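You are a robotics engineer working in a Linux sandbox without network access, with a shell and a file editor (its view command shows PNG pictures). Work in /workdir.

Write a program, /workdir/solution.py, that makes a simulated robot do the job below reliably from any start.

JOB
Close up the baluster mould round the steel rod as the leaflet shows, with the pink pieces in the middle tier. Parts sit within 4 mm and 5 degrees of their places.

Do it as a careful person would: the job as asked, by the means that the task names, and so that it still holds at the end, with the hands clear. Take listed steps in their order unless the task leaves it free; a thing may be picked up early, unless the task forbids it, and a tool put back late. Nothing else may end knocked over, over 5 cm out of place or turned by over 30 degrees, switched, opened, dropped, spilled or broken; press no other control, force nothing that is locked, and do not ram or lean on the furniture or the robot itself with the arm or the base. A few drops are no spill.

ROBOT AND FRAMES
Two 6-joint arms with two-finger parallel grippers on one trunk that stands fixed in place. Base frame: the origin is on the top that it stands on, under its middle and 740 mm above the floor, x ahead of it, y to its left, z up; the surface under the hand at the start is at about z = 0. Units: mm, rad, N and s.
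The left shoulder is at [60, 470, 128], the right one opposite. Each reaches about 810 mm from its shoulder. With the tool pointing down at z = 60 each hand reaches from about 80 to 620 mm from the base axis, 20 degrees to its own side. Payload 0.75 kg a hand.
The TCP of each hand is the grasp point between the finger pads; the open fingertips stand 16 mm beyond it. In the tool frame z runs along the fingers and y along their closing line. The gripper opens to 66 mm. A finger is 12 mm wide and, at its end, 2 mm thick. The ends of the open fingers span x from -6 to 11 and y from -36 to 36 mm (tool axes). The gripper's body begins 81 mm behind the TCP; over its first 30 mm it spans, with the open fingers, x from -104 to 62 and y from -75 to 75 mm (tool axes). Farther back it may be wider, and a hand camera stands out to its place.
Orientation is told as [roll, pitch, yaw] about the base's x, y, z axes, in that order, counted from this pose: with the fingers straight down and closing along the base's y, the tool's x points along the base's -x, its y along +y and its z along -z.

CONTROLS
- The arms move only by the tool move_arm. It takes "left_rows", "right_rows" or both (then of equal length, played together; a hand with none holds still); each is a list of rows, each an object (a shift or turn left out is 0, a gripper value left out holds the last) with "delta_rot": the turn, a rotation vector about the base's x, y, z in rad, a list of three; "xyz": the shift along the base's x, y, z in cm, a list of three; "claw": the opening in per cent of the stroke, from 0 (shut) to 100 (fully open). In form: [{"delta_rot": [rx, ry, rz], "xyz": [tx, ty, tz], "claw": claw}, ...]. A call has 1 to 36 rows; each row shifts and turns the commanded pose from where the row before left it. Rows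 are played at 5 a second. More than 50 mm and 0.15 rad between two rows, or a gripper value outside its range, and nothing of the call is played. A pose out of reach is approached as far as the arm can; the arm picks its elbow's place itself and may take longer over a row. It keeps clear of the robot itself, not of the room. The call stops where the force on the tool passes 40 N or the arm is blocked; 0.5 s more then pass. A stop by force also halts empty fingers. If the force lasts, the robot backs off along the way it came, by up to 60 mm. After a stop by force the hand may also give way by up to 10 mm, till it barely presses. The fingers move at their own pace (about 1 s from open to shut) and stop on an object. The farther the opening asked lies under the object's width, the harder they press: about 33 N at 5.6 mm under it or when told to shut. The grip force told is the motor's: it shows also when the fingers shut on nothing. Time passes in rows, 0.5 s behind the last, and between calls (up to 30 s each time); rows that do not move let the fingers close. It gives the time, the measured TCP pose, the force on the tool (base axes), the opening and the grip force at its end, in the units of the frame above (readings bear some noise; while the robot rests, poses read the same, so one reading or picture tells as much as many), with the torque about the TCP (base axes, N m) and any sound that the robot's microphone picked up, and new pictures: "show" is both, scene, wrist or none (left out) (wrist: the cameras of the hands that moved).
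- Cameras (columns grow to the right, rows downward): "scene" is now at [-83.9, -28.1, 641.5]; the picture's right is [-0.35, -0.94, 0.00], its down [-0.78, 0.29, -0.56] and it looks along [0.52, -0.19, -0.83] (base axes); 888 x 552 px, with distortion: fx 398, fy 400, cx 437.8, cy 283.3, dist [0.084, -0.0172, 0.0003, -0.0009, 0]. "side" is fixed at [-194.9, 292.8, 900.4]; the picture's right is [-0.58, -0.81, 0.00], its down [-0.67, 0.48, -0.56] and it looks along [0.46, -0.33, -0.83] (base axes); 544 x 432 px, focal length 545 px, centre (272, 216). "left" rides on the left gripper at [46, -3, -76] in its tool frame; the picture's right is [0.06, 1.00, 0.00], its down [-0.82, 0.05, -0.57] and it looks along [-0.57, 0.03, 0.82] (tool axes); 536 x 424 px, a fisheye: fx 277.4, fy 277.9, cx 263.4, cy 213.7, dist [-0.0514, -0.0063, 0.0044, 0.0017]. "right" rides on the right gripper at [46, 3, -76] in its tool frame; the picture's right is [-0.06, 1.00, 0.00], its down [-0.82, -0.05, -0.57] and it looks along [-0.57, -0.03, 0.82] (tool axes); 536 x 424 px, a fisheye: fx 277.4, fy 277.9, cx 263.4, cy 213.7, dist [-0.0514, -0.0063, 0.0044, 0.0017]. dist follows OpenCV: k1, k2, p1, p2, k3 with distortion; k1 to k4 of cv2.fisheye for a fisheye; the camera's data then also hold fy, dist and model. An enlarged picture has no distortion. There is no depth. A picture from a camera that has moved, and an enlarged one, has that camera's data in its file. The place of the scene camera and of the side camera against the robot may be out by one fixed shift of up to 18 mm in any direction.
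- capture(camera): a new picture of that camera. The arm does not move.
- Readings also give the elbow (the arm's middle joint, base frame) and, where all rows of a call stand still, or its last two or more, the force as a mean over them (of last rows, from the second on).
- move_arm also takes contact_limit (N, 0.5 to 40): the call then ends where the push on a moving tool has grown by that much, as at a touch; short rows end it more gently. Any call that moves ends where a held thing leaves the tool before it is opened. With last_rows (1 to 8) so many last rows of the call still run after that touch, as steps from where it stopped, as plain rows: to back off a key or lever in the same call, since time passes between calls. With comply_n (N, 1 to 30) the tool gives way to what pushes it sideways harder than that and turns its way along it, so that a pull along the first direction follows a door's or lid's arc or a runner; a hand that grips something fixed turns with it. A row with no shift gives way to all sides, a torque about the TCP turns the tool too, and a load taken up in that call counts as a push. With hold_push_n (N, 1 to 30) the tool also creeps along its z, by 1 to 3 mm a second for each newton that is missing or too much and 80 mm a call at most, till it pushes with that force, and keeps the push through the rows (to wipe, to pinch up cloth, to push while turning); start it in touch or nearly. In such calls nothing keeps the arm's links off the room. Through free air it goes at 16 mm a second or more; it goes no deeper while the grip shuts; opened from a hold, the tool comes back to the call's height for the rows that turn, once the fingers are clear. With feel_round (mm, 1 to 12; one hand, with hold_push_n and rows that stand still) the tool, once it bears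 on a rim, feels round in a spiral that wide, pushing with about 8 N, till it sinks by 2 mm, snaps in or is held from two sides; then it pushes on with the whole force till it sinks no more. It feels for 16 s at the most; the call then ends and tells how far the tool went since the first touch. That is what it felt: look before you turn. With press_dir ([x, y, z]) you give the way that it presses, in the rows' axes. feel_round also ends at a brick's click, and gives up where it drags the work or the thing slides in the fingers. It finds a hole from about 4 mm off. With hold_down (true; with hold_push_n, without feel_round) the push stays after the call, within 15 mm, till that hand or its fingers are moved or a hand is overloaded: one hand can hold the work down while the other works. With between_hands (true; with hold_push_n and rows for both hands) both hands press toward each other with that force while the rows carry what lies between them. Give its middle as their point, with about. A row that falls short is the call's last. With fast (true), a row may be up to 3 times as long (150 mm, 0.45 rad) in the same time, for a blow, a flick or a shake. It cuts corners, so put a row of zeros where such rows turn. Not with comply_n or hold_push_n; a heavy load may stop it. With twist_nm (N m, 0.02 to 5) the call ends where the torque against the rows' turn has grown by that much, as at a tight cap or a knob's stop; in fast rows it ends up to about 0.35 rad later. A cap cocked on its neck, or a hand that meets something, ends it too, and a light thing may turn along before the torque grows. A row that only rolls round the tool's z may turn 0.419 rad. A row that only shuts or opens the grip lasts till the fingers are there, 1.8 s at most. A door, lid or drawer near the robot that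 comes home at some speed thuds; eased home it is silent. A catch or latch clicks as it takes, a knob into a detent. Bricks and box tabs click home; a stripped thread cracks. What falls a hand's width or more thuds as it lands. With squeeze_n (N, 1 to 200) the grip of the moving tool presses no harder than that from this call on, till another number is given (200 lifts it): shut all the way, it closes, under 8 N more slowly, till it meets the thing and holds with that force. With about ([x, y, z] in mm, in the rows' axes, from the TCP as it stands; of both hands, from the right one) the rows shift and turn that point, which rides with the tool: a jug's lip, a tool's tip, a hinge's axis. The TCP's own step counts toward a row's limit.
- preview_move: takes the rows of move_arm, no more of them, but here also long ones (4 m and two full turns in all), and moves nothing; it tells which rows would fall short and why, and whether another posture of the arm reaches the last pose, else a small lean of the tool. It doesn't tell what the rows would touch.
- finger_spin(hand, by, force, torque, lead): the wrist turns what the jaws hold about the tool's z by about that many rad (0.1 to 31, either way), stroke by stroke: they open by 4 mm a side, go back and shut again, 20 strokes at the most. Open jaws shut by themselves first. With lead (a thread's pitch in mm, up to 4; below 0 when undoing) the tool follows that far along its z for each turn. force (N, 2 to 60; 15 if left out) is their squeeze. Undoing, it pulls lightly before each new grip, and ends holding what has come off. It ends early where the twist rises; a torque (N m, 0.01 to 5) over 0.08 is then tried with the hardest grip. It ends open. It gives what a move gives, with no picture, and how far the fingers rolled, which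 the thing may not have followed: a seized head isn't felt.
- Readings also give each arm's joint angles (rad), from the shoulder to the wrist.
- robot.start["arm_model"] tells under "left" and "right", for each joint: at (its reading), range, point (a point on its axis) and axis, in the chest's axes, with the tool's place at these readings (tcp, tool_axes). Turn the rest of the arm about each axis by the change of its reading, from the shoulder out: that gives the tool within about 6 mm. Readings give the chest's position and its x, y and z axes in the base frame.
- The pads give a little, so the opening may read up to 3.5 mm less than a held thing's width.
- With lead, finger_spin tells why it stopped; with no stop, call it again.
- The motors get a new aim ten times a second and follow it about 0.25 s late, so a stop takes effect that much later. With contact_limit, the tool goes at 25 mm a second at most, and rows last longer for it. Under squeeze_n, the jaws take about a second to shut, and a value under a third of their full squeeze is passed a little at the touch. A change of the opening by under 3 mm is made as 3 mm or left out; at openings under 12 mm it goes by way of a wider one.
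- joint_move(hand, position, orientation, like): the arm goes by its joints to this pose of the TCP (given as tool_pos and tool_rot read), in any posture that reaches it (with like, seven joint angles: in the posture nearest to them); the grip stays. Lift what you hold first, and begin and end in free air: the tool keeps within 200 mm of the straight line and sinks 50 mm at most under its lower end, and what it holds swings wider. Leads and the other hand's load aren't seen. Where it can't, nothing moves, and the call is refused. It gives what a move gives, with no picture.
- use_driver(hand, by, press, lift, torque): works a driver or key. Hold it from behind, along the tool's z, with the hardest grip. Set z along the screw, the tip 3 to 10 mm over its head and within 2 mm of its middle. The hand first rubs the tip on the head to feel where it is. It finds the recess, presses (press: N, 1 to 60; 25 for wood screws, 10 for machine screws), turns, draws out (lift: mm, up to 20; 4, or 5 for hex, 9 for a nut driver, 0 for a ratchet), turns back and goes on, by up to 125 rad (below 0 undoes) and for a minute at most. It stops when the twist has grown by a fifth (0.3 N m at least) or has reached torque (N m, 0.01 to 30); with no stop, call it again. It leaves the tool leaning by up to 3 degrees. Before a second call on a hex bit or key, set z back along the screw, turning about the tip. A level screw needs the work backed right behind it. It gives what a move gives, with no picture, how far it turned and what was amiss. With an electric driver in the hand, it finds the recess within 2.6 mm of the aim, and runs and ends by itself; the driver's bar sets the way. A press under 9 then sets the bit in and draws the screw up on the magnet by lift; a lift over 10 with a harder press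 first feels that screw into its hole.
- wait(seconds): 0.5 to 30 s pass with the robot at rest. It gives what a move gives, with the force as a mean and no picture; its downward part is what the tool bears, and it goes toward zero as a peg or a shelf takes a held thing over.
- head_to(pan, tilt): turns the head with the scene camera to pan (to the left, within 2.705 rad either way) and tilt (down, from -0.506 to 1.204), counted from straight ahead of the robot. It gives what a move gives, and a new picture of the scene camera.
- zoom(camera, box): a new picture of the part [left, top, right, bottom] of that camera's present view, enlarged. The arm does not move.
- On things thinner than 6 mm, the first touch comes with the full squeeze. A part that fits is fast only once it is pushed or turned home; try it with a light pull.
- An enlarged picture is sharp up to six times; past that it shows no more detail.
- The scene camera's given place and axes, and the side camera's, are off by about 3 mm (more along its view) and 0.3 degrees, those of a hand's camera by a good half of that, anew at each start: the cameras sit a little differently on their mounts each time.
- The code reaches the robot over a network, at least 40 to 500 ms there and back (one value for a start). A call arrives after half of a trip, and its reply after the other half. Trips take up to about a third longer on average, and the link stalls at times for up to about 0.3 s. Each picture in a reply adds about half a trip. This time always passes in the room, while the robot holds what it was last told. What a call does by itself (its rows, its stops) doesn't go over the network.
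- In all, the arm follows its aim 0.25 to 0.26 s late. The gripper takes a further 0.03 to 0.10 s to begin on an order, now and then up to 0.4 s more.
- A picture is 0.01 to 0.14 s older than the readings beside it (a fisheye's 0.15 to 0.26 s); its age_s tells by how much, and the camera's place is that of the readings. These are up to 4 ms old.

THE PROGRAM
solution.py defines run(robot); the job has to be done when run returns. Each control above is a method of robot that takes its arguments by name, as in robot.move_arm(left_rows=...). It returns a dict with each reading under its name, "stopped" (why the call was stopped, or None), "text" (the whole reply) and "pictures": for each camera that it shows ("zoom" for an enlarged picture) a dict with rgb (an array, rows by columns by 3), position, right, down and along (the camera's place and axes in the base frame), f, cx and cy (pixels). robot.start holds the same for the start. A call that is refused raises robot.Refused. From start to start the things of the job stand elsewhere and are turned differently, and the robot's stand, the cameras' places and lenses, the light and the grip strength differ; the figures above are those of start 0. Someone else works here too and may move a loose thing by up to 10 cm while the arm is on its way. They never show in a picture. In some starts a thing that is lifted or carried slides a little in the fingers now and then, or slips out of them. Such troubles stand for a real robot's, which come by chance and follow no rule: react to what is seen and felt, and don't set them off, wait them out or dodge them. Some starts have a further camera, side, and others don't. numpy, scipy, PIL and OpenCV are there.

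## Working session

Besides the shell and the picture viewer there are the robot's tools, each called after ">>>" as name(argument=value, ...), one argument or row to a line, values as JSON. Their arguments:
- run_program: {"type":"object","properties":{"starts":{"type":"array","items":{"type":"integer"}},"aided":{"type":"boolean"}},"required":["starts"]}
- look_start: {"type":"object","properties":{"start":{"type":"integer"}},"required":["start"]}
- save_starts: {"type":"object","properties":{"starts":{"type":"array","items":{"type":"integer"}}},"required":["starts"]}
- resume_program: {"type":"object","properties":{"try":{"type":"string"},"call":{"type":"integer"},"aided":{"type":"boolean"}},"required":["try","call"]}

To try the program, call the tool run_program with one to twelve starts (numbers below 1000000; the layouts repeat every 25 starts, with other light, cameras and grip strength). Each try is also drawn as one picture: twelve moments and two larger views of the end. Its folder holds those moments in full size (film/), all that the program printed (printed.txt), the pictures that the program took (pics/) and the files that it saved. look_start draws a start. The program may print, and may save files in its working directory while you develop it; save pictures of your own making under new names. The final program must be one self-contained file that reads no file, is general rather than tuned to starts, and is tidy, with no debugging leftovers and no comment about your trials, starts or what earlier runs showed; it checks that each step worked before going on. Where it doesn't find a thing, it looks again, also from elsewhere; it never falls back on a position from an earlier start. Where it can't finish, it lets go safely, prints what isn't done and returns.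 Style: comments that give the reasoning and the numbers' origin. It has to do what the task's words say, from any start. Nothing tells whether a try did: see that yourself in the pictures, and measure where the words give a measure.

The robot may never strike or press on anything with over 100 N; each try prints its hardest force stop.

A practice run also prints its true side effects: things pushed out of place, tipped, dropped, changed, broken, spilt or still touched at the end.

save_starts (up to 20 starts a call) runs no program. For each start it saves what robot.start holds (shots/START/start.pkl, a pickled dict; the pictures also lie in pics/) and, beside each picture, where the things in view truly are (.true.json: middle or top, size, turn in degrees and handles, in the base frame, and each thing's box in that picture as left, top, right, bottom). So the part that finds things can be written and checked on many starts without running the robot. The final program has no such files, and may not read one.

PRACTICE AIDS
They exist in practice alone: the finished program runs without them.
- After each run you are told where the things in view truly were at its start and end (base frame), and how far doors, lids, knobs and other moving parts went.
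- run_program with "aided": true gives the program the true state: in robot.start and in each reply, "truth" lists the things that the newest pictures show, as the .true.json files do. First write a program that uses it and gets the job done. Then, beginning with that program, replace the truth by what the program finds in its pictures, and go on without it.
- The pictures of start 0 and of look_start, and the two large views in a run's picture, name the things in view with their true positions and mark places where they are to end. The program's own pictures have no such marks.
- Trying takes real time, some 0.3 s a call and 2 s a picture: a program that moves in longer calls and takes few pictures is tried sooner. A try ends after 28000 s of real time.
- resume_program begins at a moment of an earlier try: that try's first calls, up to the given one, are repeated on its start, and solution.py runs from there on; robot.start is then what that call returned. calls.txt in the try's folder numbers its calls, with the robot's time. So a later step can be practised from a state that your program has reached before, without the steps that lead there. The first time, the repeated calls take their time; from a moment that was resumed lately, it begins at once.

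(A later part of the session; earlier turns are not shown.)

```bash
cd /workdir && cat dev/g_job.py
```

```text
# ----------------------------------------------------------------------------- the job
# The leaflet's steps: the part, the height of its foot, its turn against the base, and how deep it goes into its fit.
Step = namedtuple("Step", "name shape height turn depth")
STEPS = [Step("rod", ROD, 10, 0, 20),
         Step("far half of tier 1", WHITE, 30, 0, 7), Step("near half of tier 1", WHITE, 30, np.pi, 7),
         Step("lower frame", FRAME, 72, 0, 8),
         Step("far half of tier 2", PINK, 80, 0, 7), Step("near half of tier 2", PINK, 80, np.pi, 7),
         Step("upper frame", FRAME, 122, 0, 8),
         Step("far half of tier 3", WHITE, 130, 0, 7), Step("near half of tier 3", WHITE, 130, np.pi, 7),
         Step("top plate", PLATE, 172, 0, 8), Step("spout", SPOUT, 181.5, 0, 10)]
NAMES = {HOLDER: "rod holder", WHITE: "white half", PINK: "pink half", FRAME: "frame", PLATE: "top plate", SPOUT: "spout"}
PERIOD = {WHITE: 360, PINK: 360, FRAME: 180, PLATE: 180, BASE: 180, HOLDER: 90, SPOUT: 1}
ROUND = (ROD, SPOUT)
PARKED = np.array([0, -0.15, 1.57, 0, 1.72, 0])  # drawn in, fingers down, outside the scene camera's view of the parts
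STILL = np.eye(4)


def on_table(point, margin):
    return -margin < point[0] < 720 + margin and abs(point[1]) < 720 + margin


def stances(shape):
    return [flat(0, 0, 0, np.radians(angle)) for angle in range(0, PERIOD[shape], 10)]


def leeway(shape, shift, tilt, turn):
    """`spread` for an upright part: a round one shows no turn, so none is sought."""
    return spread(shift, (tilt, tilt, 0.01 if shape in ROUND else turn))


def corners(shape):
    """The points at a part's foot that have to go into its fit."""
    if shape in ROUND:
        return np.zeros((1, 3))
    return lattice((-46, 0 if shape in (WHITE, PINK) else -40, 0), (46, 40, 0), 999)


def misfit(shape, T, seat):
    """How far a part's corners are from their places: the most sideways, the lowest and the highest above them."""
    off = apply(T, corners(shape)) - apply(seat, corners(shape))
    return radius_of(off).max(), off[:, 2].min(), off[:, 2].max()


def merit_of(fits):
    weights = np.sqrt([fit.count for fit in fits])
    return weights @ [fit.support for fit in fits] / (1 + weights.sum())


class Job:
    def __init__(self, robot):
        self.head = Head(robot)
        self.arms = [Arm(robot, "left"), Arm(robot, "right")]
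        self.others, self.loose, self.stack = [], [], []

    @property
    def things(self):
        return self.others + self.loose + self.stack

    @property
    def steps_left(self):
        return STEPS[max(len(self.stack) - 1, 0):]

    def besides(self, part):
        return [thing for thing in self.things if thing is not part]

    def seat(self, step):
        return self.stack[0].T @ flat(0, 0, step.height, step.turn)

    # ------------------------------------------------------------------------- finding
    def find(self, view, shape, count, sigma=spread((6, 6, 0.6), (0.3, 0.3, 6))):
        """Up to `count` parts of a kind that aren't known yet, each borne out by an enlarged picture."""
        found, tried = [], []
        known = [thing for thing in self.things if thing.shape is shape]
        for _, T in sightings(view, shape, stances(shape), on_table, bodies(known)):
            middle = apply(T, shape.middle)
            if any(norm(middle - apply(F, shape.middle)) < 45 for F in found + [thing.T for thing in known]):
                continue
            if any(norm(between(T, old)[3:]) < 0.6 and norm(middle - apply(old, shape.middle)) < 30 for old in tried):
                continue
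            tried.append(T)
            fit = search(self.head.close((shape, T)), shape, T, sigma, bodies(self.things))[0]
            if fit.good():
                found.append(fit.T)
            if len(found) == count or len(tried) > count + 7:
                break
        return found

    def outlooks(self):
        """Wide pictures: the usual one, then with the head turned to either side and toward the robot's own foot."""
        pan, tilt = self.head.home
        for angles in ((pan, tilt), (pan + 0.5, tilt), (pan - 0.5, tilt), (pan, 1.2)):
            yield self.head.wide(angles)

    def survey(self):
        """Find the base, which is screwed down level and so tells the scene camera's error, then all the rest."""
        for arm in self.arms:  # up first: the hands start only a little above the rod
            arm.sweep([arm.q + [0, -0.2, 0.08, 0, 0.1, 0], np.r_[arm.q[0], PARKED[1:]], PARKED])
        for view in self.outlooks():
            found = self.find(view, BASE, 1, spread(10, (1, 1, 6)))
            if found:
                break
        else:
            raise Unfinished("the base isn't found")
        T = found[0]
        self.head.settle(flat(T[0, 3], T[1, 3], 0, yaw_of(T)) @ inv(T))
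        self.stack.append(Part("base", BASE, flat(T[0, 3], T[1, 3], 0, wrap(yaw_of(T), np.pi) % -np.pi)))
        leans = [flat(0, 0, 0, np.radians(angle)) @ pose(rotation=rot([-0.47, 0, 0])) for angle in range(-120, -59, 5)]
        self.others += [Part("leaflet", LEAFLET, T) for _, T in sightings(self.head.last, LEAFLET, leans, on_table)[:1]]
        self.take_stock()

    def missing(self, shape):
        needed = 1 if shape is HOLDER else sum(step.shape is shape for step in self.steps_left)
        return needed - sum(thing.shape is shape for thing in self.others + self.loose)

    def still_there(self, part):
        self.head.face(part)
        fit = polish(self.head.close((part.shape, part.T)), part.shape, part.T,
                     leeway(part.shape, (1, 1, 0.3), 0.3, 1), bodies(self.besides(part)))
        part.T = fit.T
        return fit.good()

    def take_stock(self):
        """With the arms parked: keep the loose things that are still in their places, and look for the rest."""
        self.loose = [part for part in self.loose if part.shape is not ROD and self.still_there(part)]
        self.others = [thing for thing in self.others if thing.shape is LEAFLET or self.still_there(thing)]
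        for view in self.outlooks():
            for shape, name in NAMES.items():
                if self.missing(shape):
                    found = [Part(name, shape, T) for T in self.find(view, shape, self.missing(shape))]
                    (self.others if shape is HOLDER else self.loose).extend(found)
            if not any(map(self.missing, NAMES)):
                break
        if self.missing(ROD):
            self.loose += [Part("rod", ROD, thing.T @ pose((0, 0, 6))) for thing in self.others if thing.shape is HOLDER]

    # ------------------------------------------------------------------------- measuring
    def settle(self, arm, wrist, scene, free, marks, of_part=STILL, of_hand=STILL):
        """Fit some parts and the hand to both cameras at once, after a first move of the first part and the hand.

        `free` maps each part to its leeway. The scene camera sees these parts in the room; the hand's camera sees
        them, and the `marks`, from the hand. Returns the merit, the first part's own merit, the poses and the hand.
        """
        part = next(iter(free))
        hand, view = of_hand @ arm.true, wrist.moved(of_hand)
        poses = {thing: of_part @ thing.T if thing is part else thing.T for thing in self.things}
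        sights = []
        for thing in [*free, *marks]:
            around = [(other.shape, T) for other, T in poses.items() if other is not thing]
            signs = [int(thing is other) for other in free]
            sights.append((view, thing.shape, poses[thing], around + [(Hand(arm.opening, ()), hand)], signs + [-1]))
            if thing in free:
                sights.append((scene, thing.shape, poses[thing], around + arm.bodies(hand, arm.opening), signs + [0]))
        moves, fits = refine(sights, apply(poses[part], part.shape.middle), np.concatenate([*free.values(), spread(3, 1)]))
        found = {thing: move @ poses[thing] for thing, move in zip(free, moves)}
        return merit_of(fits), merit_of(fits[:2]), found, moves[-1] @ hand

    def hand_moves(self, arm, wrist, mark, sigma):
        """Moves of the hand that would explain where its camera sees a mark."""
        hidden = bodies(self.besides(mark)) + [(Hand(arm.opening, ()), arm.true)]
        return [mark.T @ inv(fit.T) for fit in search(wrist, mark.shape, mark.T, sigma, hidden, arm.true[:3, 3])]

    def sight_loose(self, arm, part, rough):
        """Measure a part that isn't held, and the hand against it and its neighbours."""
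        wrist, scene = arm.look(), self.head.close((part.shape, part.T))
        marks = [thing for thing in self.besides(part) if thing.shape not in (ROD, LEAFLET)]
        marks = sorted(marks, key=lambda thing: norm(thing.middle - part.middle))[:2]
        free = {part: leeway(ROD, 0.5, 0.7, 0) if part.shape is ROD else leeway(part.shape, (1, 1, 0.3), 0.1, 1)}
        best = self.settle(arm, wrist, scene, free, marks)
        if rough or best[1] < 0.72:
            sigma = spread(9, 2.5) if rough else spread(4, 1.2)
            for mark in [part] * (part.shape is not ROD) + marks[:1]:
                for move in self.hand_moves(arm, wrist, mark, sigma)[:2]:
                    best = max(best, self.settle(arm, wrist, scene, free, marks, STILL, move), key=first)
        _, merit, found, hand = best
        if merit < (0.4 if part.shape is ROD else 0.55):
            raise Setback(f"the {part.name} isn't where it was")
        part.T = found[part]
        arm.is_at(hand)

    def sight_held(self, arm, part, rough, near=(), marks=()):
        """Measure the part in the fingers, in the room and in the hand, together with the `near` parts of the stack."""
        wrist = arm.look()
        part.T = arm.true @ arm.held
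        shape = part.shape
        scene = self.head.close(*bodies([part] if rough else [part, *near]))
        free = {part: leeway(shape, 3, 3, 3), **{thing: leeway(thing.shape, (0.7, 0.7, 0.2), 0.3, 0.6) for thing in near}}
        best = self.settle(arm, wrist, scene, free, marks)
        if rough or min(best[:2]) < 0.75:
            fingers = [(Hand(arm.opening, ()), arm.true)]
            slid = search(wrist, shape, part.T, leeway(shape, 3, 4, 4), fingers, arm.true[:3, 3])[0].T @ inv(part.T)
            sigma = spread(7, 2) if rough else spread(2.5, 0.8)
            hidden = bodies(self.besides(part)) + arm.bodies(arm.true, arm.opening)
            moves = [STILL, search(scene, shape, slid @ part.T, sigma, hidden)[0].T @ inv(slid @ part.T)]
            moves += [self.hand_moves(arm, wrist, mark, sigma)[0] for mark in [*near, *marks][:1]]
            for move in moves:
                best = max(best, self.settle(arm, wrist, scene, free, marks, move @ slid, move), key=first)
        _, merit, found, hand = best
        if merit < 0.5:
            raise Setback(f"the {part.name} isn't seen in the fingers")
        for thing, T in found.items():
            thing.T = T
        arm.held = inv(hand) @ part.T
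        arm.is_at(hand)

    # ------------------------------------------------------------------------- moving
    def travel(self, arm, goal, gap=None, part=None):
        points = hand_points(max(arm.opening, gap or 0))
        if part is not None:
            load = np.concatenate([box_points(low, high, 14) for low, high in part.shape.boxes])
            points = np.r_[points, apply(arm.held, load)]
        if not arm.sweep(route(arm, goal, Room(self.besides(part)), points), gap):
            raise Setback(f"the {arm.side} arm met something on its way")

    def park(self, arm):
        if abs(arm.q - PARKED).max() > 0.15:
            self.travel(arm, PARKED)

    def pick(self, plan):
        arm, part, way = plan.arm, plan.part, HANDLING[plan.part.shape]
        part.T = plan.start
        self.head.face(part)
        self.travel(arm, arm.joints(part.T @ plan.grasp @ pose((0, 0, -STANDOFF))), way.gap)
        self.sight_loose(arm, part, True)
        arm.move(part.T @ plan.grasp @ pose((0, 0, -32)), 2.5, tries=2)
        self.sight_loose(arm, part, False)
        arm.move(part.T @ plan.grasp, 1.5, pace=10)
        self.sight_loose(arm, part, False)
        if arm.miss(part.T @ plan.grasp)[0] > 1.8:
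            arm.move(part.T @ plan.grasp, 1.3)
        arm.grip(0)
        if not way.width[0] < arm.opening < way.width[1]:
            raise Setback(f"the fingers shut to {arm.opening} mm on the {part.name}")
        arm.held = inv(arm.true) @ part.T
        arm.friction.unsettle(0.006)
        arm.move(shifted(arm.true, UP * way.lift), 6, pace=8)
        self.sight_held(arm, part, False)

    def release(self, arm):
        arm.relax()
        arm.held = None
        arm.grip(arm.opening + 9)
        arm.friction.unsettle(0.006)
        arm.move(arm.true @ pose((0, 0, -50)), 8, pace=8, tries=1)

    def recover(self, plan):
        """Put down what is held, where it was taken from, and get both hands out of the way."""
        arm, part = plan.arm, plan.part
        if arm.held is not None and arm.opening > 2:
            hand = plan.start @ inv(arm.held)
            self.travel(arm, arm.joints(shifted(hand, UP * 40)), part=part)
            self.sight_held(arm, part, True)
            arm.move(shifted(plan.start, UP * 6) @ inv(arm.held), 2)
            arm.follow(arm.line(shifted(plan.start, -2 * UP) @ inv(arm.held), 3), learn=False)
            part.T = plan.start
        self.release(arm)
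        for arm in self.arms:
            self.park(arm)

    def do(self, step):
        parts = [part for part in self.loose if part.shape is step.shape]
        options = plans(self.arms, parts, self.seat(step), self.things, self.head.last.eye) if parts else []
        if not options:
            raise Unfinished(f"no arm can take the {step.name}" if parts else f"the {step.name} isn't found")
        plan = options[0]
        try:
            for arm in self.arms:
                if arm is not plan.arm:
                    self.park(arm)
            self.pick(plan)
            Fitting(self, plan, step).carry_out()
        except Setback as why:
            print(f"{step.name}: {why}")
            self.recover(plan)
            self.take_stock()


class Fitting:
    """Bringing a held part into its seat on the stack."""

    def __init__(self, job, plan, step):
        self.job, self.plan, self.step = job, plan, step
        self.arm, self.part, self.shape = plan.arm, plan.part, step.shape
        built = list(zip(job.stack[2:], STEPS[1:]))
        level = max([done.height for _, done in built if done.height < step.height], default=0)
        self.under = [part for part, done in built if done.height == level]
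        self.near = self.under + [part for part, done in built if done.height == step.height]
        self.marks = [part for part in job.stack[::-1] if part.shape in (BASE, FRAME) and part not in self.near]

    def seat(self):
        """The seat on the parts below as they really lie: every fit has 1 mm of play each way."""
        base = self.job.stack[0].T
        below = [part.T for part in self.under] or [base]
        x, y, _ = np.mean([T[:3, 3] for T in below], 0)
        yaw = yaw_of(base) + np.mean([wrap(yaw_of(T) - yaw_of(base), np.pi) for T in below]) * (self.shape not in ROUND)
        return flat(x, y, self.step.height, yaw + self.step.turn)

    def hand(self, seat, shift):
        """The hand's pose that has the part at this shift from a seat."""
        return seat @ pose(shift) @ self.plan.turn @ inv(self.arm.held)

    def foot(self):
        return apply(self.arm.held, corners(self.shape).mean(0))

    def misfit(self):
        return misfit(self.shape, self.arm.true @ self.arm.held, self.seat() @ self.plan.turn)

    def look(self, rough=False):
        self.job.sight_held(self.arm, self.part, rough, self.near, self.marks)

    def hover(self):
        """Get the part just above its rim, near enough for the chamfers and the sway to catch it."""
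        above = (0, 2 * (self.shape in (WHITE, PINK)), self.step.depth + 6)  # a half stays shy of its mate
        for _ in range(4):
            self.arm.move(self.hand(self.seat(), above), 1.8, pace=12, point=self.foot())
            self.look()
            if self.arm.miss(self.hand(self.seat(), above), self.foot())[0] < 3:
                break

    def lower(self, sway):
        """Work the part down. The chamfers are too rough to steer it, but act as a ratchet while it circles.

        Each round aims only 4.5 mm below where the part is, which presses with some 3 N: more would twist it in
        the fingers and make the soft arm skid.
        """
        arm, depth, bias, stalls = self.arm, self.step.depth, np.zeros(3), 0
        while stalls < 2:
            _, low, high = self.misfit()
            height = (low + high) / 2
            inside = height < depth - 3.5
            seat = blend(self.seat(), self.job.seat(self.step), 0.5 * inside)
            level = -2.5 if inside else min(height - 4.5, depth - 2)
            arm.wriggle(self.hand(seat, bias + UP * level), sway * (0.6 if inside else 1), self.foot())
            there = apply(inv(seat) @ arm.true, self.foot()) - apply(self.plan.turn, corners(self.shape).mean(0))
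            if inside:
                return
            bias = np.clip(bias - 0.5 * there * [1, 1, 0], -2, 2)
            stalls += there[2] > height - 1

    def is_in(self):
        """All corners are well past the chamfers, so that the part would slide home by itself."""
        return self.misfit()[2] < max(3.5, self.step.depth - 10) and tilt_of(self.part.T) < 3.5

    def carry_out(self):
        job, arm, part = self.job, self.arm, self.part
        job.head.face(job.stack[0])
        job.travel(arm, arm.joints(self.hand(self.seat(), self.plan.entry)), part=part)
        self.look(rough=True)
        if self.shape in (FRAME, PLATE, SPOUT):  # over the rod first
            arm.move(self.hand(self.seat(), self.plan.entry), 3, point=self.foot())
        for attempt in range(8):
            if attempt % 2 == 0:
                self.hover()
            self.lower(HANDLING[self.shape].sway * (1 + 0.15 * attempt))
            self.look()
            if self.is_in():
                break
        else:
            self.hover()
            raise Setback("it doesn't go into its seat")
        job.release(arm)
        hidden = bodies(job.besides(part)) + arm.bodies(arm.true, arm.opening)
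        scene = job.head.close((part.shape, part.T))
        fit = search(scene, part.shape, part.T, leeway(part.shape, 1.2, 1, 1), hidden)[0]
        part.T = fit.T
        job.loose.remove(part)
        job.stack.append(part)


def run(robot):
    job = Job(robot)
    job.survey()
    for _ in range(len(STEPS) + 3):
        if job.steps_left:
            job.do(job.steps_left[0])
    for arm in job.arms:
        job.park(arm)
```

```bash
cd /workdir && cat dev/hooks.py dev/t_plan.txt mont.sh
```

```text
# ---- development hooks
from PIL import Image
import time as _time, pickle, traceback
_REC=open('rec.pkl','wb')
np.set_printoptions(precision=1,suppress=True,linewidth=200)
def ps(T): return f"{T[:3,3]} r{np.degrees(Rotation.from_matrix(T[:3,:3]).as_euler('ZYX')[::-1])}"
def dd(A,B): return between(A,B)*[1,1,1,57.3,57.3,57.3]
_LOG=open('log.txt','w'); _N=[0]; _J=[None]; _S={'settles':[],'fit':None,'plan':None,'fits':None}
def log(*a): _print(f"[{_N[0]} t{max(a_.reply['time_s'] for a_ in _J[0].arms):.0f}]" if _J[0] else '',*a,file=_LOG,flush=True)
_print=print
def print(*a,**k): _print(*a,**k); log('PRINT',*a)
def overlay(view,items,others):
    im=view.rgb.copy()
    for shape,T in items:
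        e=Edges(view,shape,T,[o for o in others+items if o[1] is not T],apply(T,shape.middle))
        if not len(e.pixels): continue
        off,st=e.peaks(4); ok=(st*np.exp(-.5*off**2)).max(1)>0.4
        for p,o in zip(e.pixels,ok): cv2.circle(im,tuple(np.round(p*16).astype(int)),9,(0,255,0) if o else (255,0,0),-1,cv2.LINE_AA,4)
    return im
def wrapm(cls,name):
    def deco(f):
        old=getattr(cls,name); setattr(cls,name,lambda self,*a,**k: f(old,self,*a,**k))
    return deco
_T0=_time.time(); CAP=1300
class Capped(Exception): pass
class Counting:
    def __init__(s,r): s._r=r; s.start=r.start; s.Refused=r.Refused
    def __getattr__(s,n):
        f=getattr(s._r,n)
        def g(**k):
            if _time.time()-_T0>CAP: raise Capped()
            _N[0]+=1; r=f(**k)
            if n in('move_arm','wait'): pickle.dump((_N[0],n,k,{a:b for a,b in r.items() if a not in('pictures',)},[a.command for a in _J[0].arms]),_REC); _REC.flush()
            if r.get('sound'): log('SOUND',r['sound'])
            return r
        return g
SHAPES=dict(WHITE=WHITE,PINK=PINK,FRAME=FRAME,PLATE=PLATE,BASE=BASE,SPOUT=SPOUT,ROD=ROD,HOLDER=HOLDER,LEAFLET=LEAFLET)
class _P(pickle.Pickler):
    def persistent_id(s,o):
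        if isinstance(o,Counting): return 'robot'
        if isinstance(o,Shape): return next(k for k,v in SHAPES.items() if v is o)
def _flat(o): return {k:v for k,v in o.__dict__.items()}
def checkpoint(job,extra=None):
    """state as plain data"""
    nm=lambda p:(p.name,next(k for k,v in SHAPES.items() if v is p.shape),p.T)
    strip=lambda pic:{k:(v[:,:,:]*0 if k=='rgb' else v) for k,v in pic.items()}
    d=dict(n=_N[0],lists={k:[nm(p) for p in getattr(job,k)] for k in('others','loose','stack')},extra=extra,
           head=dict(frame=job.head.frame,home=job.head.home,angles=job.head.angles,grey=job.head.grey,picture=strip(job.head.picture),first=strip(job.head.first)),
           arms=[dict(fr=_flat(a.friction),chain=_flat(a.chain),own={k:({x:y for x,y in v.items() if x!='pictures'} if k=='reply' else v) for k,v in a.__dict__.items() if k not in('robot','chain','friction')}) for a in job.arms])
    import gzip; pickle.dump(d,gzip.open(f'cp{_N[0]:04d}.gz','wb',1))
def restore(robot,path):
    import gzip; d=pickle.load(gzip.open(path)); job=object.__new__(Job); r=Counting(robot); _N[0]=d['n']
    def mk(c,a): o=object.__new__(c); o.__dict__.update(a); return o
    job.head=mk(Head,dict(d['head'],robot=r)); job.arms=[mk(Arm,dict(a['own'],robot=r,chain=mk(Chain,a['chain']),friction=mk(Friction,a['fr']))) for a in d['arms']]
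    for k,v in d['lists'].items(): setattr(job,k,[Part(n,SHAPES[s],T) for n,s,T in v])
    _J[0]=job; return job,d['extra']
@wrapm(Job,'__init__')
def _(old,self,robot): old(self,Counting(robot)); _J[0]=self
@wrapm(Job,'take_stock')
def _(old,self):
    try: old(self)
    finally: log('STOCK',' | '.join(f"{t.name} {t.T[:3,3]} {np.degrees(yaw_of(t.T)):.0f}" for t in self.things))
@wrapm(Job,'do')
def _(old,self,step): checkpoint(self); old(self,step)
_refine=refine
def refine(*a,**k): r=_refine(*a,**k); _S['fits']=r[1]; return r
@wrapm(Job,'settle')
def _(old,self,arm,wrist,scene,free,marks,*a):
    r=old(self,arm,wrist,scene,free,marks,*a); _S['settles'].append((r,wrist,scene,list(free),list(marks),_S['fits'],arm.true,{t:t.T for t in self.things})); return r
def _sight(old,self,arm,part,*a,**k):
    _S['settles']=[]; t0=_time.process_time()
    try: return old(self,arm,part,*a,**k)
    finally:
      if _S['settles']:
        (merit,own,found,hand),wrist,scene,free,marks,fits,before,poses=max(_S['settles'],key=lambda s:s[0][0]); T=found[part]; cpu=_time.process_time()-t0
        B=lambda ts:[(t.shape,found.get(t,poses[t])) for t in ts]
        a=overlay(scene,B(free),B([t for t in poses if t not in free])+arm.bodies(hand,arm.opening))
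        b=overlay(wrist.moved(hand@inv(before)),B(free+marks),B([t for t in poses if t not in free+marks])+[(Hand(arm.opening,()),hand)])
        o=np.zeros((max(a.shape[0],b.shape[0]),a.shape[1]+b.shape[1],3),np.uint8); o[:a.shape[0],:a.shape[1]]=a; o[:b.shape[0],a.shape[1]:]=b
        Image.fromarray(o).save(f'o{_N[0]:04d}.jpg',quality=85)
        p=_S['plan']; F=_S['fit']; extra=''
        if arm.held is not None:
            extra=f"in{dd(p.grasp,inv(T)@hand)}"
            if F is not None:
                S=F.seat()@p.turn; f=corners(part.shape).mean(0); extra+=f" OFF{apply(T,f)-apply(S,f)}{dd(S,T)[3:]}"+''.join(f" n{(found[t]-poses[t])[:2,3]}" for t in free[1:])
        elif p is not None: extra=f"off{dd(T@p.grasp,hand)} moved{dd(poses[part],T)[[0,1,5]]}"
        log(f"  see x{len(_S['settles'])} {cpu:.1f}s m{merit:.2f}",' '.join(f'{f.support*100:.0f}/{f.count}' for f in fits),'dh',dd(before,hand),extra)
wrapm(Job,'sight_loose')(_sight); wrapm(Job,'sight_held')(_sight)
@wrapm(Arm,'move')
def _(old,self,true,*a,**k):
    n=_N[0]; r=old(self,true,*a,**k); log('  move',r,_N[0]-n,np.round(self.miss(true,k.get('point',(0,0,16))),1)); return r
@wrapm(Arm,'wriggle')
def _(old,self,true,sway,point):
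    r=old(self,true,sway,point); F=_S['fit']; S=F.seat()@F.plan.turn; f=apply(S,corners(F.shape).mean(0))
    log(f'  wrig {sway:.1f} aim',apply(true,point)-f,'got',apply(self.true,point)-f,dd(true,self.true)[3:],'F',np.round(self.reply[self.side+'_ft_force'])); return r
@wrapm(Arm,'grip')
def _(old,self,*a,**k): old(self,*a,**k); log('  grip',self.opening,self.squeeze)
@wrapm(Job,'travel')
def _(old,self,arm,goal,*a,**k):
    old(self,arm,goal,*a,**k); log('  travel',arm.side,'miss',dd(arm.chain.forward(goal),arm.read)[:3],'q',np.round(arm.q,2).tolist())
@wrapm(Job,'pick')
def _(old,self,plan):
    _S['plan']=plan; _S['fit']=None; G=plan.grasp
    log('PICK',plan.part.name,plan.arm.side,f"lean{np.degrees(np.arccos(-G[2,2])):.0f}{'u' if G[2,0]>0 else 'd'} cost{plan.cost:.1f}",ps(plan.start),'entry',plan.entry); old(self,plan)
@wrapm(Fitting,'carry_out')
def _(old,self):
    p=self.plan; job=self.job; _S['fit']=self; _S['plan']=p
    checkpoint(job,dict(arm=job.arms.index(p.arm),part=job.loose.index(p.part),rest=(p.grasp,p.start,p.turn,p.entry))); log('PLACE',self.step.name)
    try: old(self)
    finally: _S['fit']=None
    f=corners(self.shape).mean(0); S=job.seat(self.step)@p.turn
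    log('PLACED',self.step.name,apply(p.part.T,f)-apply(S,f),dd(S,p.part.T)[3:])
_run=run
def run(robot):
    t0=_time.time()
    try: _run(robot)
    except Capped: pass
    except BaseException: log(traceback.format_exc()); raise
    finally: print('left',len(_J[0].steps_left),'calls',_N[0],'real',round(_time.time()-t0),'cpu',round(_time.process_time()))
exec(open('/workdir/dev/tools.py').read()); exec(open('/workdir/dev/layouts.py').read())
def desc(p):
    G=p.grasp; lean=np.degrees(np.arccos(-G[2,2])); up=G[2,0]>0
    return f"{p.arm.side[0]}{lean:.0f}{'u' if up else 'd'}:{p.cost:.1f}"
for n in map(int,sys.argv[1:]):
    things=layout(n); r=FakeRobot(n); arms=[Arm(r,'left'),Arm(r,'right')]; B=things[-1].T; loose=list(things); out=[]; t0=time.time()
    for st in STEPS:
        seat=B@flat(0,0,st.height,st.turn)
        c=[p for p in loose if p.shape is st.shape]
        P=plans(arms,c,seat,things,np.array([-84,-28,641.]))
        if not P: out.append('NONE'); p=c[0]
        else: out.append(desc(P[0])); p=P[0].part
        p.T=seat; loose.remove(p)
    print(n,round(time.time()-t0),' '.join(out))
#!/bin/bash
# mont.sh run n1 n2 ... : stack overlays
d=$1; shift
python3 - "$d" "$@" <<'P'
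import sys,glob
from PIL import Image, ImageDraw
d=glob.glob('/workdir/runs/'+sys.argv[1]+'*')[0]
ims=[]
for n in sys.argv[2:]:
    im=Image.open(f'{d}/o{int(n):04d}.jpg'); ImageDraw.Draw(im).text((5,5),n,fill=(255,255,0)); ims.append(im)
cols=1 if len(ims)<=2 else 2; w=max(i.width for i in ims); h=max(i.height for i in ims)
o=Image.new('RGB',(w*cols,h*((len(ims)+cols-1)//cols)))
for k,i in enumerate(ims): o.paste(i,(w*(k%cols),h*(k//cols)))
if cols==2: o=o.resize((o.width*2//3,o.height*2//3),Image.LANCZOS)
o.save('/workdir/v/t.jpg',quality=90)
P
```

```bash
cd /workdir && cat dev/tools.py dev/layouts.py dev/idlib.txt; ls runs; ls runs/010_start4 | head -30; cut -c1-220 runs/010_start4/log.txt | head -90
```

```text
import sys,json,glob,time
from PIL import Image
for f in sorted(glob.glob('/workdir/dev/[a-z]_*.py')): exec(compile(open(f).read(),f,'exec'))
np.set_printoptions(precision=2,suppress=True,linewidth=200)
def load(path):
    c=json.load(open(path+'.json')); c={k:(np.array(v) if isinstance(v,list) else v) for k,v in c.items()}
    c['rgb']=np.array(Image.open(path+'.png').convert('RGB')); return c
def draw(view,items,others=(),k=1,gamma=1.0):
    im=(255*(view.rgb/255.)**gamma).astype(np.uint8)
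    im=cv2.resize(im,None,fx=k,fy=k,interpolation=cv2.INTER_CUBIC)
    for shape,T in items:
        e=Edges(view,shape,T,[o for o in list(others)+list(items) if o[1] is not T],apply(T,shape.middle))
        if not len(e.pixels): continue
        off,st=e.peaks(4); ok=(st*np.exp(-.5*off**2)).max(1)>0.4
        for p,o in zip(e.pixels,ok): cv2.circle(im,tuple(np.round(((p+.5)*k-.5)*16).astype(int)),16,(0,255,0) if o else (255,0,0),-1,cv2.LINE_AA,4)
    return im
def sheet(ims,path,cols=2,scale=1):
    h=max(i.shape[0] for i in ims); w=max(i.shape[1] for i in ims); rows=(len(ims)+cols-1)//cols
    o=np.zeros((h*rows,w*cols,3),np.uint8)
    for k,i in enumerate(ims): o[h*(k//cols):h*(k//cols)+i.shape[0],w*(k%cols):w*(k%cols)+i.shape[1]]=i
    if scale!=1: o=cv2.resize(o,None,fx=scale,fy=scale,interpolation=cv2.INTER_AREA)
    Image.fromarray(o).save(path)
def ps(T): return f"{T[:3,3]} rot{np.degrees(Rotation.from_matrix(T[:3,:3]).as_euler('ZYX')[::-1])}"
import pickle
BASEXY={0:(270,-100),1:(320,-100),2:(320,-100),3:(320,-100),4:(320,0),5:(320,0),6:(320,-100),7:(320,-100),8:(320,50),9:(320,-100),10:(270,-50),11:(320,0),12:(320,50)}
class FakeRobot:
    def __init__(s,n): s.start=pickle.load(open(f'/workdir/shots/{n}/start.pkl','rb'))
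def layout(n):
    parts=[]
    for x in json.load(open(f'/workdir/shots/{n}/pics/000_scene.true.json'))['things']:
        S={'white':WHITE,'pink':PINK,'blue':FRAME,'green':PLATE,'pouring':SPOUT,'steel':ROD,'rod':HOLDER,'leaflet':LEAFLET}.get(x['name'].split()[0])
        if S is None: continue
        T=flat(*x['centre'][:2],x['foot_top_z'][0],np.radians(x['yaw']))
        if S in(WHITE,PINK): T=T@pose((0,-22,0))
        if S is LEAFLET: T=T@pose((0,-96,0),rot([-.47,0,0]))
        parts.append(Part(x['name'],S,T))
    parts.append(Part('base',BASE,flat(*BASEXY[n],0,-np.pi/2)))
    return parts
exec(open('/workdir/dev/tools.py').read()); exec(open('/workdir/dev/layouts.py').read())
def plot(sets,w=450,h=200,line=True,title=''):
    im=np.full((h,w,3),255,np.uint8); X=np.concatenate([s[0] for s in sets]); Y=np.concatenate([s[1] for s in sets])
    f=lambda x,y:np.c_[10+(x-X.min())/(np.ptp(X)+1e-9)*(w-20),h-10-(y-Y.min())/(np.ptp(Y)+1e-9)*(h-30)].astype(np.int32)
    for (x,y),col in zip(sets,((0,0,220),(220,0,0),(0,150,0),(0,0,0))):
        p=f(x,y)
        if line: cv2.polylines(im,[p],False,col,1,cv2.LINE_AA)
        for a in p: cv2.circle(im,tuple(a.tolist()),2,col,-1)
    cv2.putText(im,f"{title} x {X.min():.1f}..{X.max():.1f} y {Y.min():.2f}..{Y.max():.2f}",(5,13),0,.42,(0,0,0),1,cv2.LINE_AA); cv2.rectangle(im,(0,0),(w-1,h-1),(128,128,128)); return im
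def recs(path):
    f=open(path,'rb'); o=[]
    while True:
        try: o.append(pickle.load(f))
        except EOFError: return o
def series(run,n,side):
    r=FakeRobot(n); arm=Arm(r,side); cmd=arm.read.copy(); ch=arm.chain; out=[]; qc=arm.q
    for k,name,args,rep,_ in recs(f'/workdir/runs/{run}/rec.pkl'):
        rows=args.get(side+'_rows')
        if rows is None and name!='wait': continue
        qs=[]
        for row in rows or []:
            cmd=nudged(cmd,np.r_[np.array(row.get('xyz',[0,0,0]))*10,row.get('delta_rot',[0,0,0])],cmd[:3,3]); qc=ch.inverse(cmd,qc); qs.append(qc)
        arm.note(rep); q=arm.q; T=ch.forward(q)
        J=np.stack([between(T,ch.forward(q+e*1e-5))/1e-5 for e in np.eye(6)],1); J[:3]/=1000
        tau=J.T@np.r_[rep[side+'_ft_force'],rep[side+'_torque']]
        out.append(dict(k=k,t=rep['time_s'],qc=qc,q=q,tau=tau,rows=len(rows or []),qs=qs,qj=np.array(rep[side+'_joint angles'])))
    return out
002_start4
003_start4
004_start4
005_start11
005_start12
005_start5
005_start8
006_start4
007_start4
008_start4
009_start1
009_start12
009_start4
009_start8
010_start1
010_start10
010_start4
010_start8
calls.txt
cp0017.gz
cp0031.gz
cp0045.gz
cp0060.gz
cp0075.gz
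cp0093.gz
cp0108.gz
cp0123.gz
cp0148.gz
cp0164.gz
cp0238.gz
cp0254.gz
cp0269.gz
cp0285.gz
cp0307.gz
cp0323.gz
cp0339.gz
cp0355.gz
film
film.png
log.txt
o0020.jpg
o0024.jpg
o0027.jpg
o0031.jpg
o0034.jpg
o0037.jpg
o0041.jpg
o0049.jpg
[17 t7] STOCK leaflet [559.6  49.1  -0. ] -90 | rod holder [478.6 295.2   0.1] 2 | white half [264.6 170.7  -0.1] -78 | white half [132.3 132.6  -0.4] -92 | white half [431.  351.6  -0.1] 89 | white half [339.5 344.3   0
[17 t7] PICK rod left lean40d cost1.6 [478.6 295.1   6.1] r[ 0.  -0.2 62.5] entry (0, 0, 58)
[18 t26]   travel left miss [-2.1  1.2 -6.1] q [-0.02, 0.76, 0.94, -0.64, 1.79, 1.99]
[20 t27]   see x3 0.4s m0.81 81/173 72/185 90/142 87/186 dh [ -7.7 -12.3  -5.3   3.2  -0.3   0. ] off[13.1 31.2 46.8  2.5  2.7  0.1] moved[0.5 0.2 0. ]
[22 t31]   move False 2 [3.5 0.7]
[24 t32]   see x1 0.1s m0.82 77/175 76/185 90/135 90/172 dh [-0.6  0.2 -0.4  0.   0.  -0.4] off[ 8.5 17.9 21.2 -0.   0.5 -0.4] moved[-0.1 -0.1  0. ]
[25 t35]   move True 1 [0.6 0.3]
[27 t36]   see x1 0.1s m0.82 78/150 79/185 89/118 91/147 dh [-0.3  0.1 -0.2 -0.1 -0.1 -0.3] off[-0.1 -0.4  0.2 -0.1 -0.2 -0.6] moved[0. 0. 0.]
[28 t39]   grip 6.9 30.2
[29 t42]   move True 1 [1.9 0.1]
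[31 t43]   see x3 0.4s m0.75 83/175 72/205 dh [ 2.4  0.3  1.6  1.7 -1.   0. ] in[-0.6  0.8  3.  -0.1 -1.7 -0.5]
[31 t43] PLACE rod
[32 t49]   travel left miss [ 1.1 -0.3  2.2] q [-0.8, 0.63, 1.1, -0.76, 1.24, 1.5]
[34 t50]   see x4 0.8s m0.87 91/170 89/204 87/210 dh [-3.4 -2.7 -3.4 -2.7 -1.1  0.9] in[-1.6  0.6 -2.7 -0.1 -0.3  0.4] OFF[ 2.1 -5.4 62.6][-1.9 -2.2  0.1]
[35 t54]   move True 1 [0.7 0.3]
[37 t55]   see x1 0.1s m0.88 90/171 90/201 91/269 dh [ 0.5  2.   0.8 -0.2  0.3 -0.3] in[-0.1  0.9 -1.2 -0.  -0.1  0.1] OFF[ 0.1  0.4 26.1][-0.2 -0.1 -0. ]
[38 t61]   wrig 1.5 aim [ 0.  0. 18.] got [-0.8  0.9 14.2] [-0.  -0.1 -0.1] F [-10.   8.  -6.]
[39 t66]   wrig 0.9 aim [ 0.4 -0.4 -2.5] got [ 0.3 -2.3  1.5] [-0.7  0.   0.6] F [-5.  7.  2.]
[41 t67]   see x1 0.1s m0.85 89/139 82/174 89/307 dh [ 0.7  0.   0.   0.1  0.4 -0.5] in[-0.   0.5  0.3 -0.6  0.9 -0.4] OFF[-0.3 -0.  -0.1][0.6 0.5 0.4]
[43 t70]   grip 16.0 0.0
[44 t73]   move True 1 [1.7 0.5]
[45 t73] PLACED rod [ 0.2  0.  -0.8] [-0.1 -0.3  0.4]
[46 t81]   travel left miss [0.4 0.4 6.1] q [-0.01, -0.16, 1.56, 0.01, 1.72, -0.01]
[46 t81] PICK white half right lean34u cost2.4 [132.3 132.6  -0.4] r[  0.1  -0.  -92.4] entry (0, 48, 38)
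[47 t89]   travel right miss [ -3.6  -6.5 -14.4] q [1.29, 0.64, 1.28, 0.33, 0.76, 2.75]
[49 t90]   see x5 0.8s m0.79 74/389 82/358 85/211 0/0 dh [ -2.3 -12.1   3.3   1.9   2.   -2.5] off[  0.1 -59.6  51.4  -1.1   2.5  -1.8] moved[-0. -0.  0.]
[50 t94]   move True 1 [1.6 0.4]
[52 t95]   see x1 0.1s m0.84 86/334 84/252 88/209 0/0 dh [ 0.4 -0.4 -0.   0.2  0.1  0.1] off[  3.7 -16.8  27.5  -0.1  -0.1   0.1] moved[-0. -0. -0.]
[53 t98]   move True 1 [1.1 0.5]
[55 t99]   see x1 0.1s m0.82 81/349 83/175 91/125 0/0 dh [ 0.5 -0.   0.  -0.1  0.  -0. ] off[ 0.2 -0.3 -0.7 -0.4  0.1 -0.4] moved[-0.  0. -0.]
[56 t101]   grip 22.5 29.6
[58 t106]   move True 2 [2.8 0.2]
[60 t107]   see x3 0.6s m0.79 79/318 86/204 dh [-1.2  0.1 -0.1  0.2  0.2  0.2] in[ 2.2  0.3 -0.1  0.1 -0.5  4.5]
[60 t107] PLACE far half of tier 1
[61 t117]   travel right miss [ 4.9 -1.3  4. ] q [0.78, 0.81, 0.91, 0.49, 1.17, 2.12]
[63 t118]   see x4 1.0s m0.85 77/316 95/248 89/145 dh [ 1.9 -0.7  2.2  0.8 -1.1 -0.1] in[ 1.8  0.2 -0.2  0.1 -0.6  4.6] OFF[56.7 -1.1 43.8][ 1.  -2.  -0.8]
[64 t122]   move True 1 [1.5 0.6]
[66 t123]   see x1 0.1s m0.84 77/317 94/240 89/109 dh [ 0.7  0.4 -0.5 -0.4  0.1 -0.5] in[ 2.   0.4 -0.7  0.1 -0.6  4.6] OFF[ 2.2  1.8 12.9][-0.4 -0.5 -0.9]
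[67 t129]   wrig 2.0 aim [-0.  0.  5.] got [-2.1 -0.5  3.9] [-0.1 -0.1  0. ] F [-1.  0. -3.]
[68 t134]   wrig 2.0 aim [ 1.1  0.2 -0.6] got [-0.1  0.7  0.5] [ 0.1  0.  -0.1] F [-1.  0. -3.]
[69 t139]   wrig 1.2 aim [ 1.1 -0.1 -2.5] got [0.3 1.2 0.6] [ 0.3 -0.1 -0.1] F [ 1.  2. -2.]
[71 t140]   see x1 0.1s m0.84 78/317 94/240 89/125 dh [ 0.4 -0.3  0.3 -0.1 -0.2 -0.2] in[ 2.   0.2 -0.1  0.4 -0.3  4.3] OFF[0.7 0.6 0.3][-0.1  0.   0. ]
[73 t144]   grip 31.3 0.1
[74 t147]   move True 1 [7.2 1. ]
[75 t147] PLACED far half of tier 1 [ 1.   0.7 -0.1] [-0. -0.  0.]
[76 t154]   travel right miss [ 1.2  2.7 -1.6] q [-0.01, -0.16, 1.58, 0.03, 1.7, -0.03]
[76 t154] PICK white half left lean34u cost2.7 [339.5 344.3   0.1] r[-0.   0.1 79.3] entry (0, 48, 38)
[77 t159]   travel left miss [-2.9  1.5  0.9] q [0.21, 0.01, 2.08, -0.61, 1.29, -0.91]
[79 t160]   see x5 0.9s m0.83 71/363 92/424 87/232 84/373 dh [ 1.6  2.9  1.9  0.8  2.3 -0.4] off[-1.4 45.9 65.5  2.1  2.7 -0.4] moved[0.3 0.2 0. ]
[80 t163]   move True 1 [2.3 0.7]
[82 t164]   see x1 0.1s m0.86 72/330 92/392 88/190 96/360 dh [-0.4 -0.8  0.3 -0.3 -0.1 -0.4] off[-0.6 18.3 28.8  0.2  0.   0.1] moved[ 0.1  0.  -0. ]
[85 t171]   move False 3 [4.6 1.2]
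[87 t172]   see x1 0.2s m0.88 82/351 93/348 84/143 95/318 dh [-0.2 -0.4 -0.1 -0.3 -0.2 -0.2] off[ 1.2  0.1  4.3 -0.2 -1.4 -0.2] moved[-0. -0. -0.]
[89 t176]   move True 2 [0.4 0.1]
[90 t177]   grip 22.3 29.6
[91 t180]   move True 1 [1.1 0.4]
[93 t181]   see x1 0.1s m0.86 79/256 97/297 dh [ 1.   0.7 -0.6  0.2  0.2  0.4] in[ 0.9 -1.8  0.5  0.3 -0.1  3.9]
[93 t181] PLACE near half of tier 1
[94 t189]   travel left miss [ -0.4   1.7 -14.3] q [-1.16, 0.41, 1.61, -0.17, 0.57, -2.66]
[96 t190]   see x4 1.1s m0.82 80/256 93/192 77/123 91/99 68/52 dh [ 1.4 -5.6  3.3 -2.  -2.3  0.2] in[ 0.8 -1.8  0.2  0.3  0.   3.9] OFF[-45.9  -3.   27.6][ 1.3 -1.  -0.1] n[-0.1 -0. ]
[98 t196]   move True 2 [1.4 0.3]
[100 t197]   see x1 0.2s m0.81 81/256 85/191 82/90 83/87 81/39 dh [-0.3  0.6 -0.4  0.3  0.  -0.1] in[ 1.2 -2.   0.6  0.1 -0.   3.9] OFF[-1.9  1.6 11.8][ 0.1 -0.1 -0. ] n[-0. -0.]
[101 t203]   wrig 2.0 aim [ 0. -0.  5.] got [0.1 0.6 3.4] [ 0.2 -0.1 -0. ] F [-4.  2. -2.]
[102 t208]   wrig 1.2 aim [-0.  -0.3 -2.5] got [ 0.7 -0.8  0.1] [-0.3 -0.5  0.2] F [ 0. -1.  1.]
[104 t209]   see x1 0.2s m0.82 79/256 87/191 86/107 85/113 79/48 dh [-0.5 -0.2  0.7  0.5 -0.1  0.1] in[ 1.  -1.9  0.7 -0.3  0.   3.8] OFF[-0.1 -0.3  0.5][ 0.2 -0.1  0.3] n[ 0.1 -0. ]
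[106 t212]   grip 31.1 0.1
[107 t215]   move True 1 [5.7 0.5]
[108 t215] PLACED near half of tier 1 [ 0.6 -0.3 -0.2] [ 0.  -0.1  0.2]
[109 t223]   travel left miss [ 2.1 -8.  -1.4] q [0.01, -0.17, 1.59, -0.05, 1.68, 0.05]
[109 t223] PICK frame right lean24u cost0.9 [ 272.5 -194.6    0.2] r[  0.2   0.  -14.5] entry (0, 0, np.float64(160.0))
[110 t228]   travel right miss [-3.9  0.8 -3.1] q [0.59, 0.64, 1.3, 0.23, 1.51, 0.75]
[112 t229]   see x5 0.6s m0.91 91/298 92/547 96/101 0/0 dh [-2.4  5.4 -4.2 -0.1 -0.8  0.5] off[23.2 -1.6 61.4 -0.8 -1.2  0.7] moved[ 0. -0.  0.]
[113 t232]   move True 1 [2.2 0.2]
[115 t233]   see x1 0.1s m0.89 90/278 93/547 85/56 0/0 dh [ 0.5 -0.2 -0.4  0.1 -0.  -0.3] off[11.8 -4.8 30.1  0.1  0.2 -0.4] moved[-0.  0.  0.]
[117 t237]   move True 2 [1.  0.3]
[119 t238]   see x1 0.1s m0.88 88/261 92/547 89/15 0/0 dh [-0.  -0.4 -0.1  0.  -0.  -0.3] off[ 0.6 -1.2 -0.3  0.  -0.1 -0.5] moved[-0.  0. -0.]
[120 t241]   grip 21.0 30.5
[121 t243]   move True 1 [3.9 0.8]
[123 t244]   see x1 0.1s m0.89 90/254 92/530 dh [-0.6  0.4  0.4  0.3  0.4  0.2] in[ 0.5 -0.6 -0.3  0.2  0.2 -0.4]
[123 t244] PLACE lower frame
[124 t252]   travel right miss [ 2.3  3.  -4.3] q [0.88, 0.42, 1.07, 0.24, 1.41, 2.39]
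[126 t252]   see x4 1.2s m0.80 90/255 86/504 81/174 86/120 57/133 0/0 75/142 dh [-1.8 -2.9  2.3  0.2  1.   1.6] in[ 2.1  0.4  0.2 -0.4 -0.3 -0.2] OFF[ -4.1   0.5 156.2][-1.1  1.7  2.3] n[0.1 0.1] n[0.2 1.2]
[129 t259]   move True 3 [2.2 0.8]
[132 t266]   move False 3 [2.1 0.5]
[134 t267]   see x4 1.3s m0.83 89/254 87/496 81/106 83/201 81/71 86/259 71/77 dh [ 1.9 -1.9  0.1 -0.2 -0.3 -1.4] in[ 2.2  0.3 -0.5 -0.2  0.2 -0.1] OFF[ 4.8 -1.  16. ][-0.2 -0.5 -1.7] n[-0.1 -0. ] n[-0.2 -1.1]
[137 t274]   move False 3 [1.9 0.2]
[139 t275]   see x1 0.2s m0.81 84/254 86/498 81/111 85/194 72/110 93/215 61/136 dh [-0.3  0.4  0.3 -0.1 -0.8 -0.1] in[ 2.2 -0.2 -0.1  0.6  0.1 -0.1] OFF[-0.4 -1.3 14.2][-0.2  0.  -0.3] n[0.1 0.1] n[ 0.2 -0. ]
[140 t281]   wrig 2.0 aim [0. 0. 6.] got [-0.1 -0.5  6.3] [ 0.1  0.  -0.1] F [-4. -6. -2.]
[141 t286]   wrig 2.0 aim [0.1 0.3 1.8] got [ 0.1 -0.9  0. ] [-0.2  0.  -0.2] F [8. 8. 2.]
[142 t291]   wrig 1.2 aim [-0.4  0.5 -2.5] got [0.8 0.7 0.2] [ 0.2 -0.3 -0.2] F [-2. -4. -0.]
```

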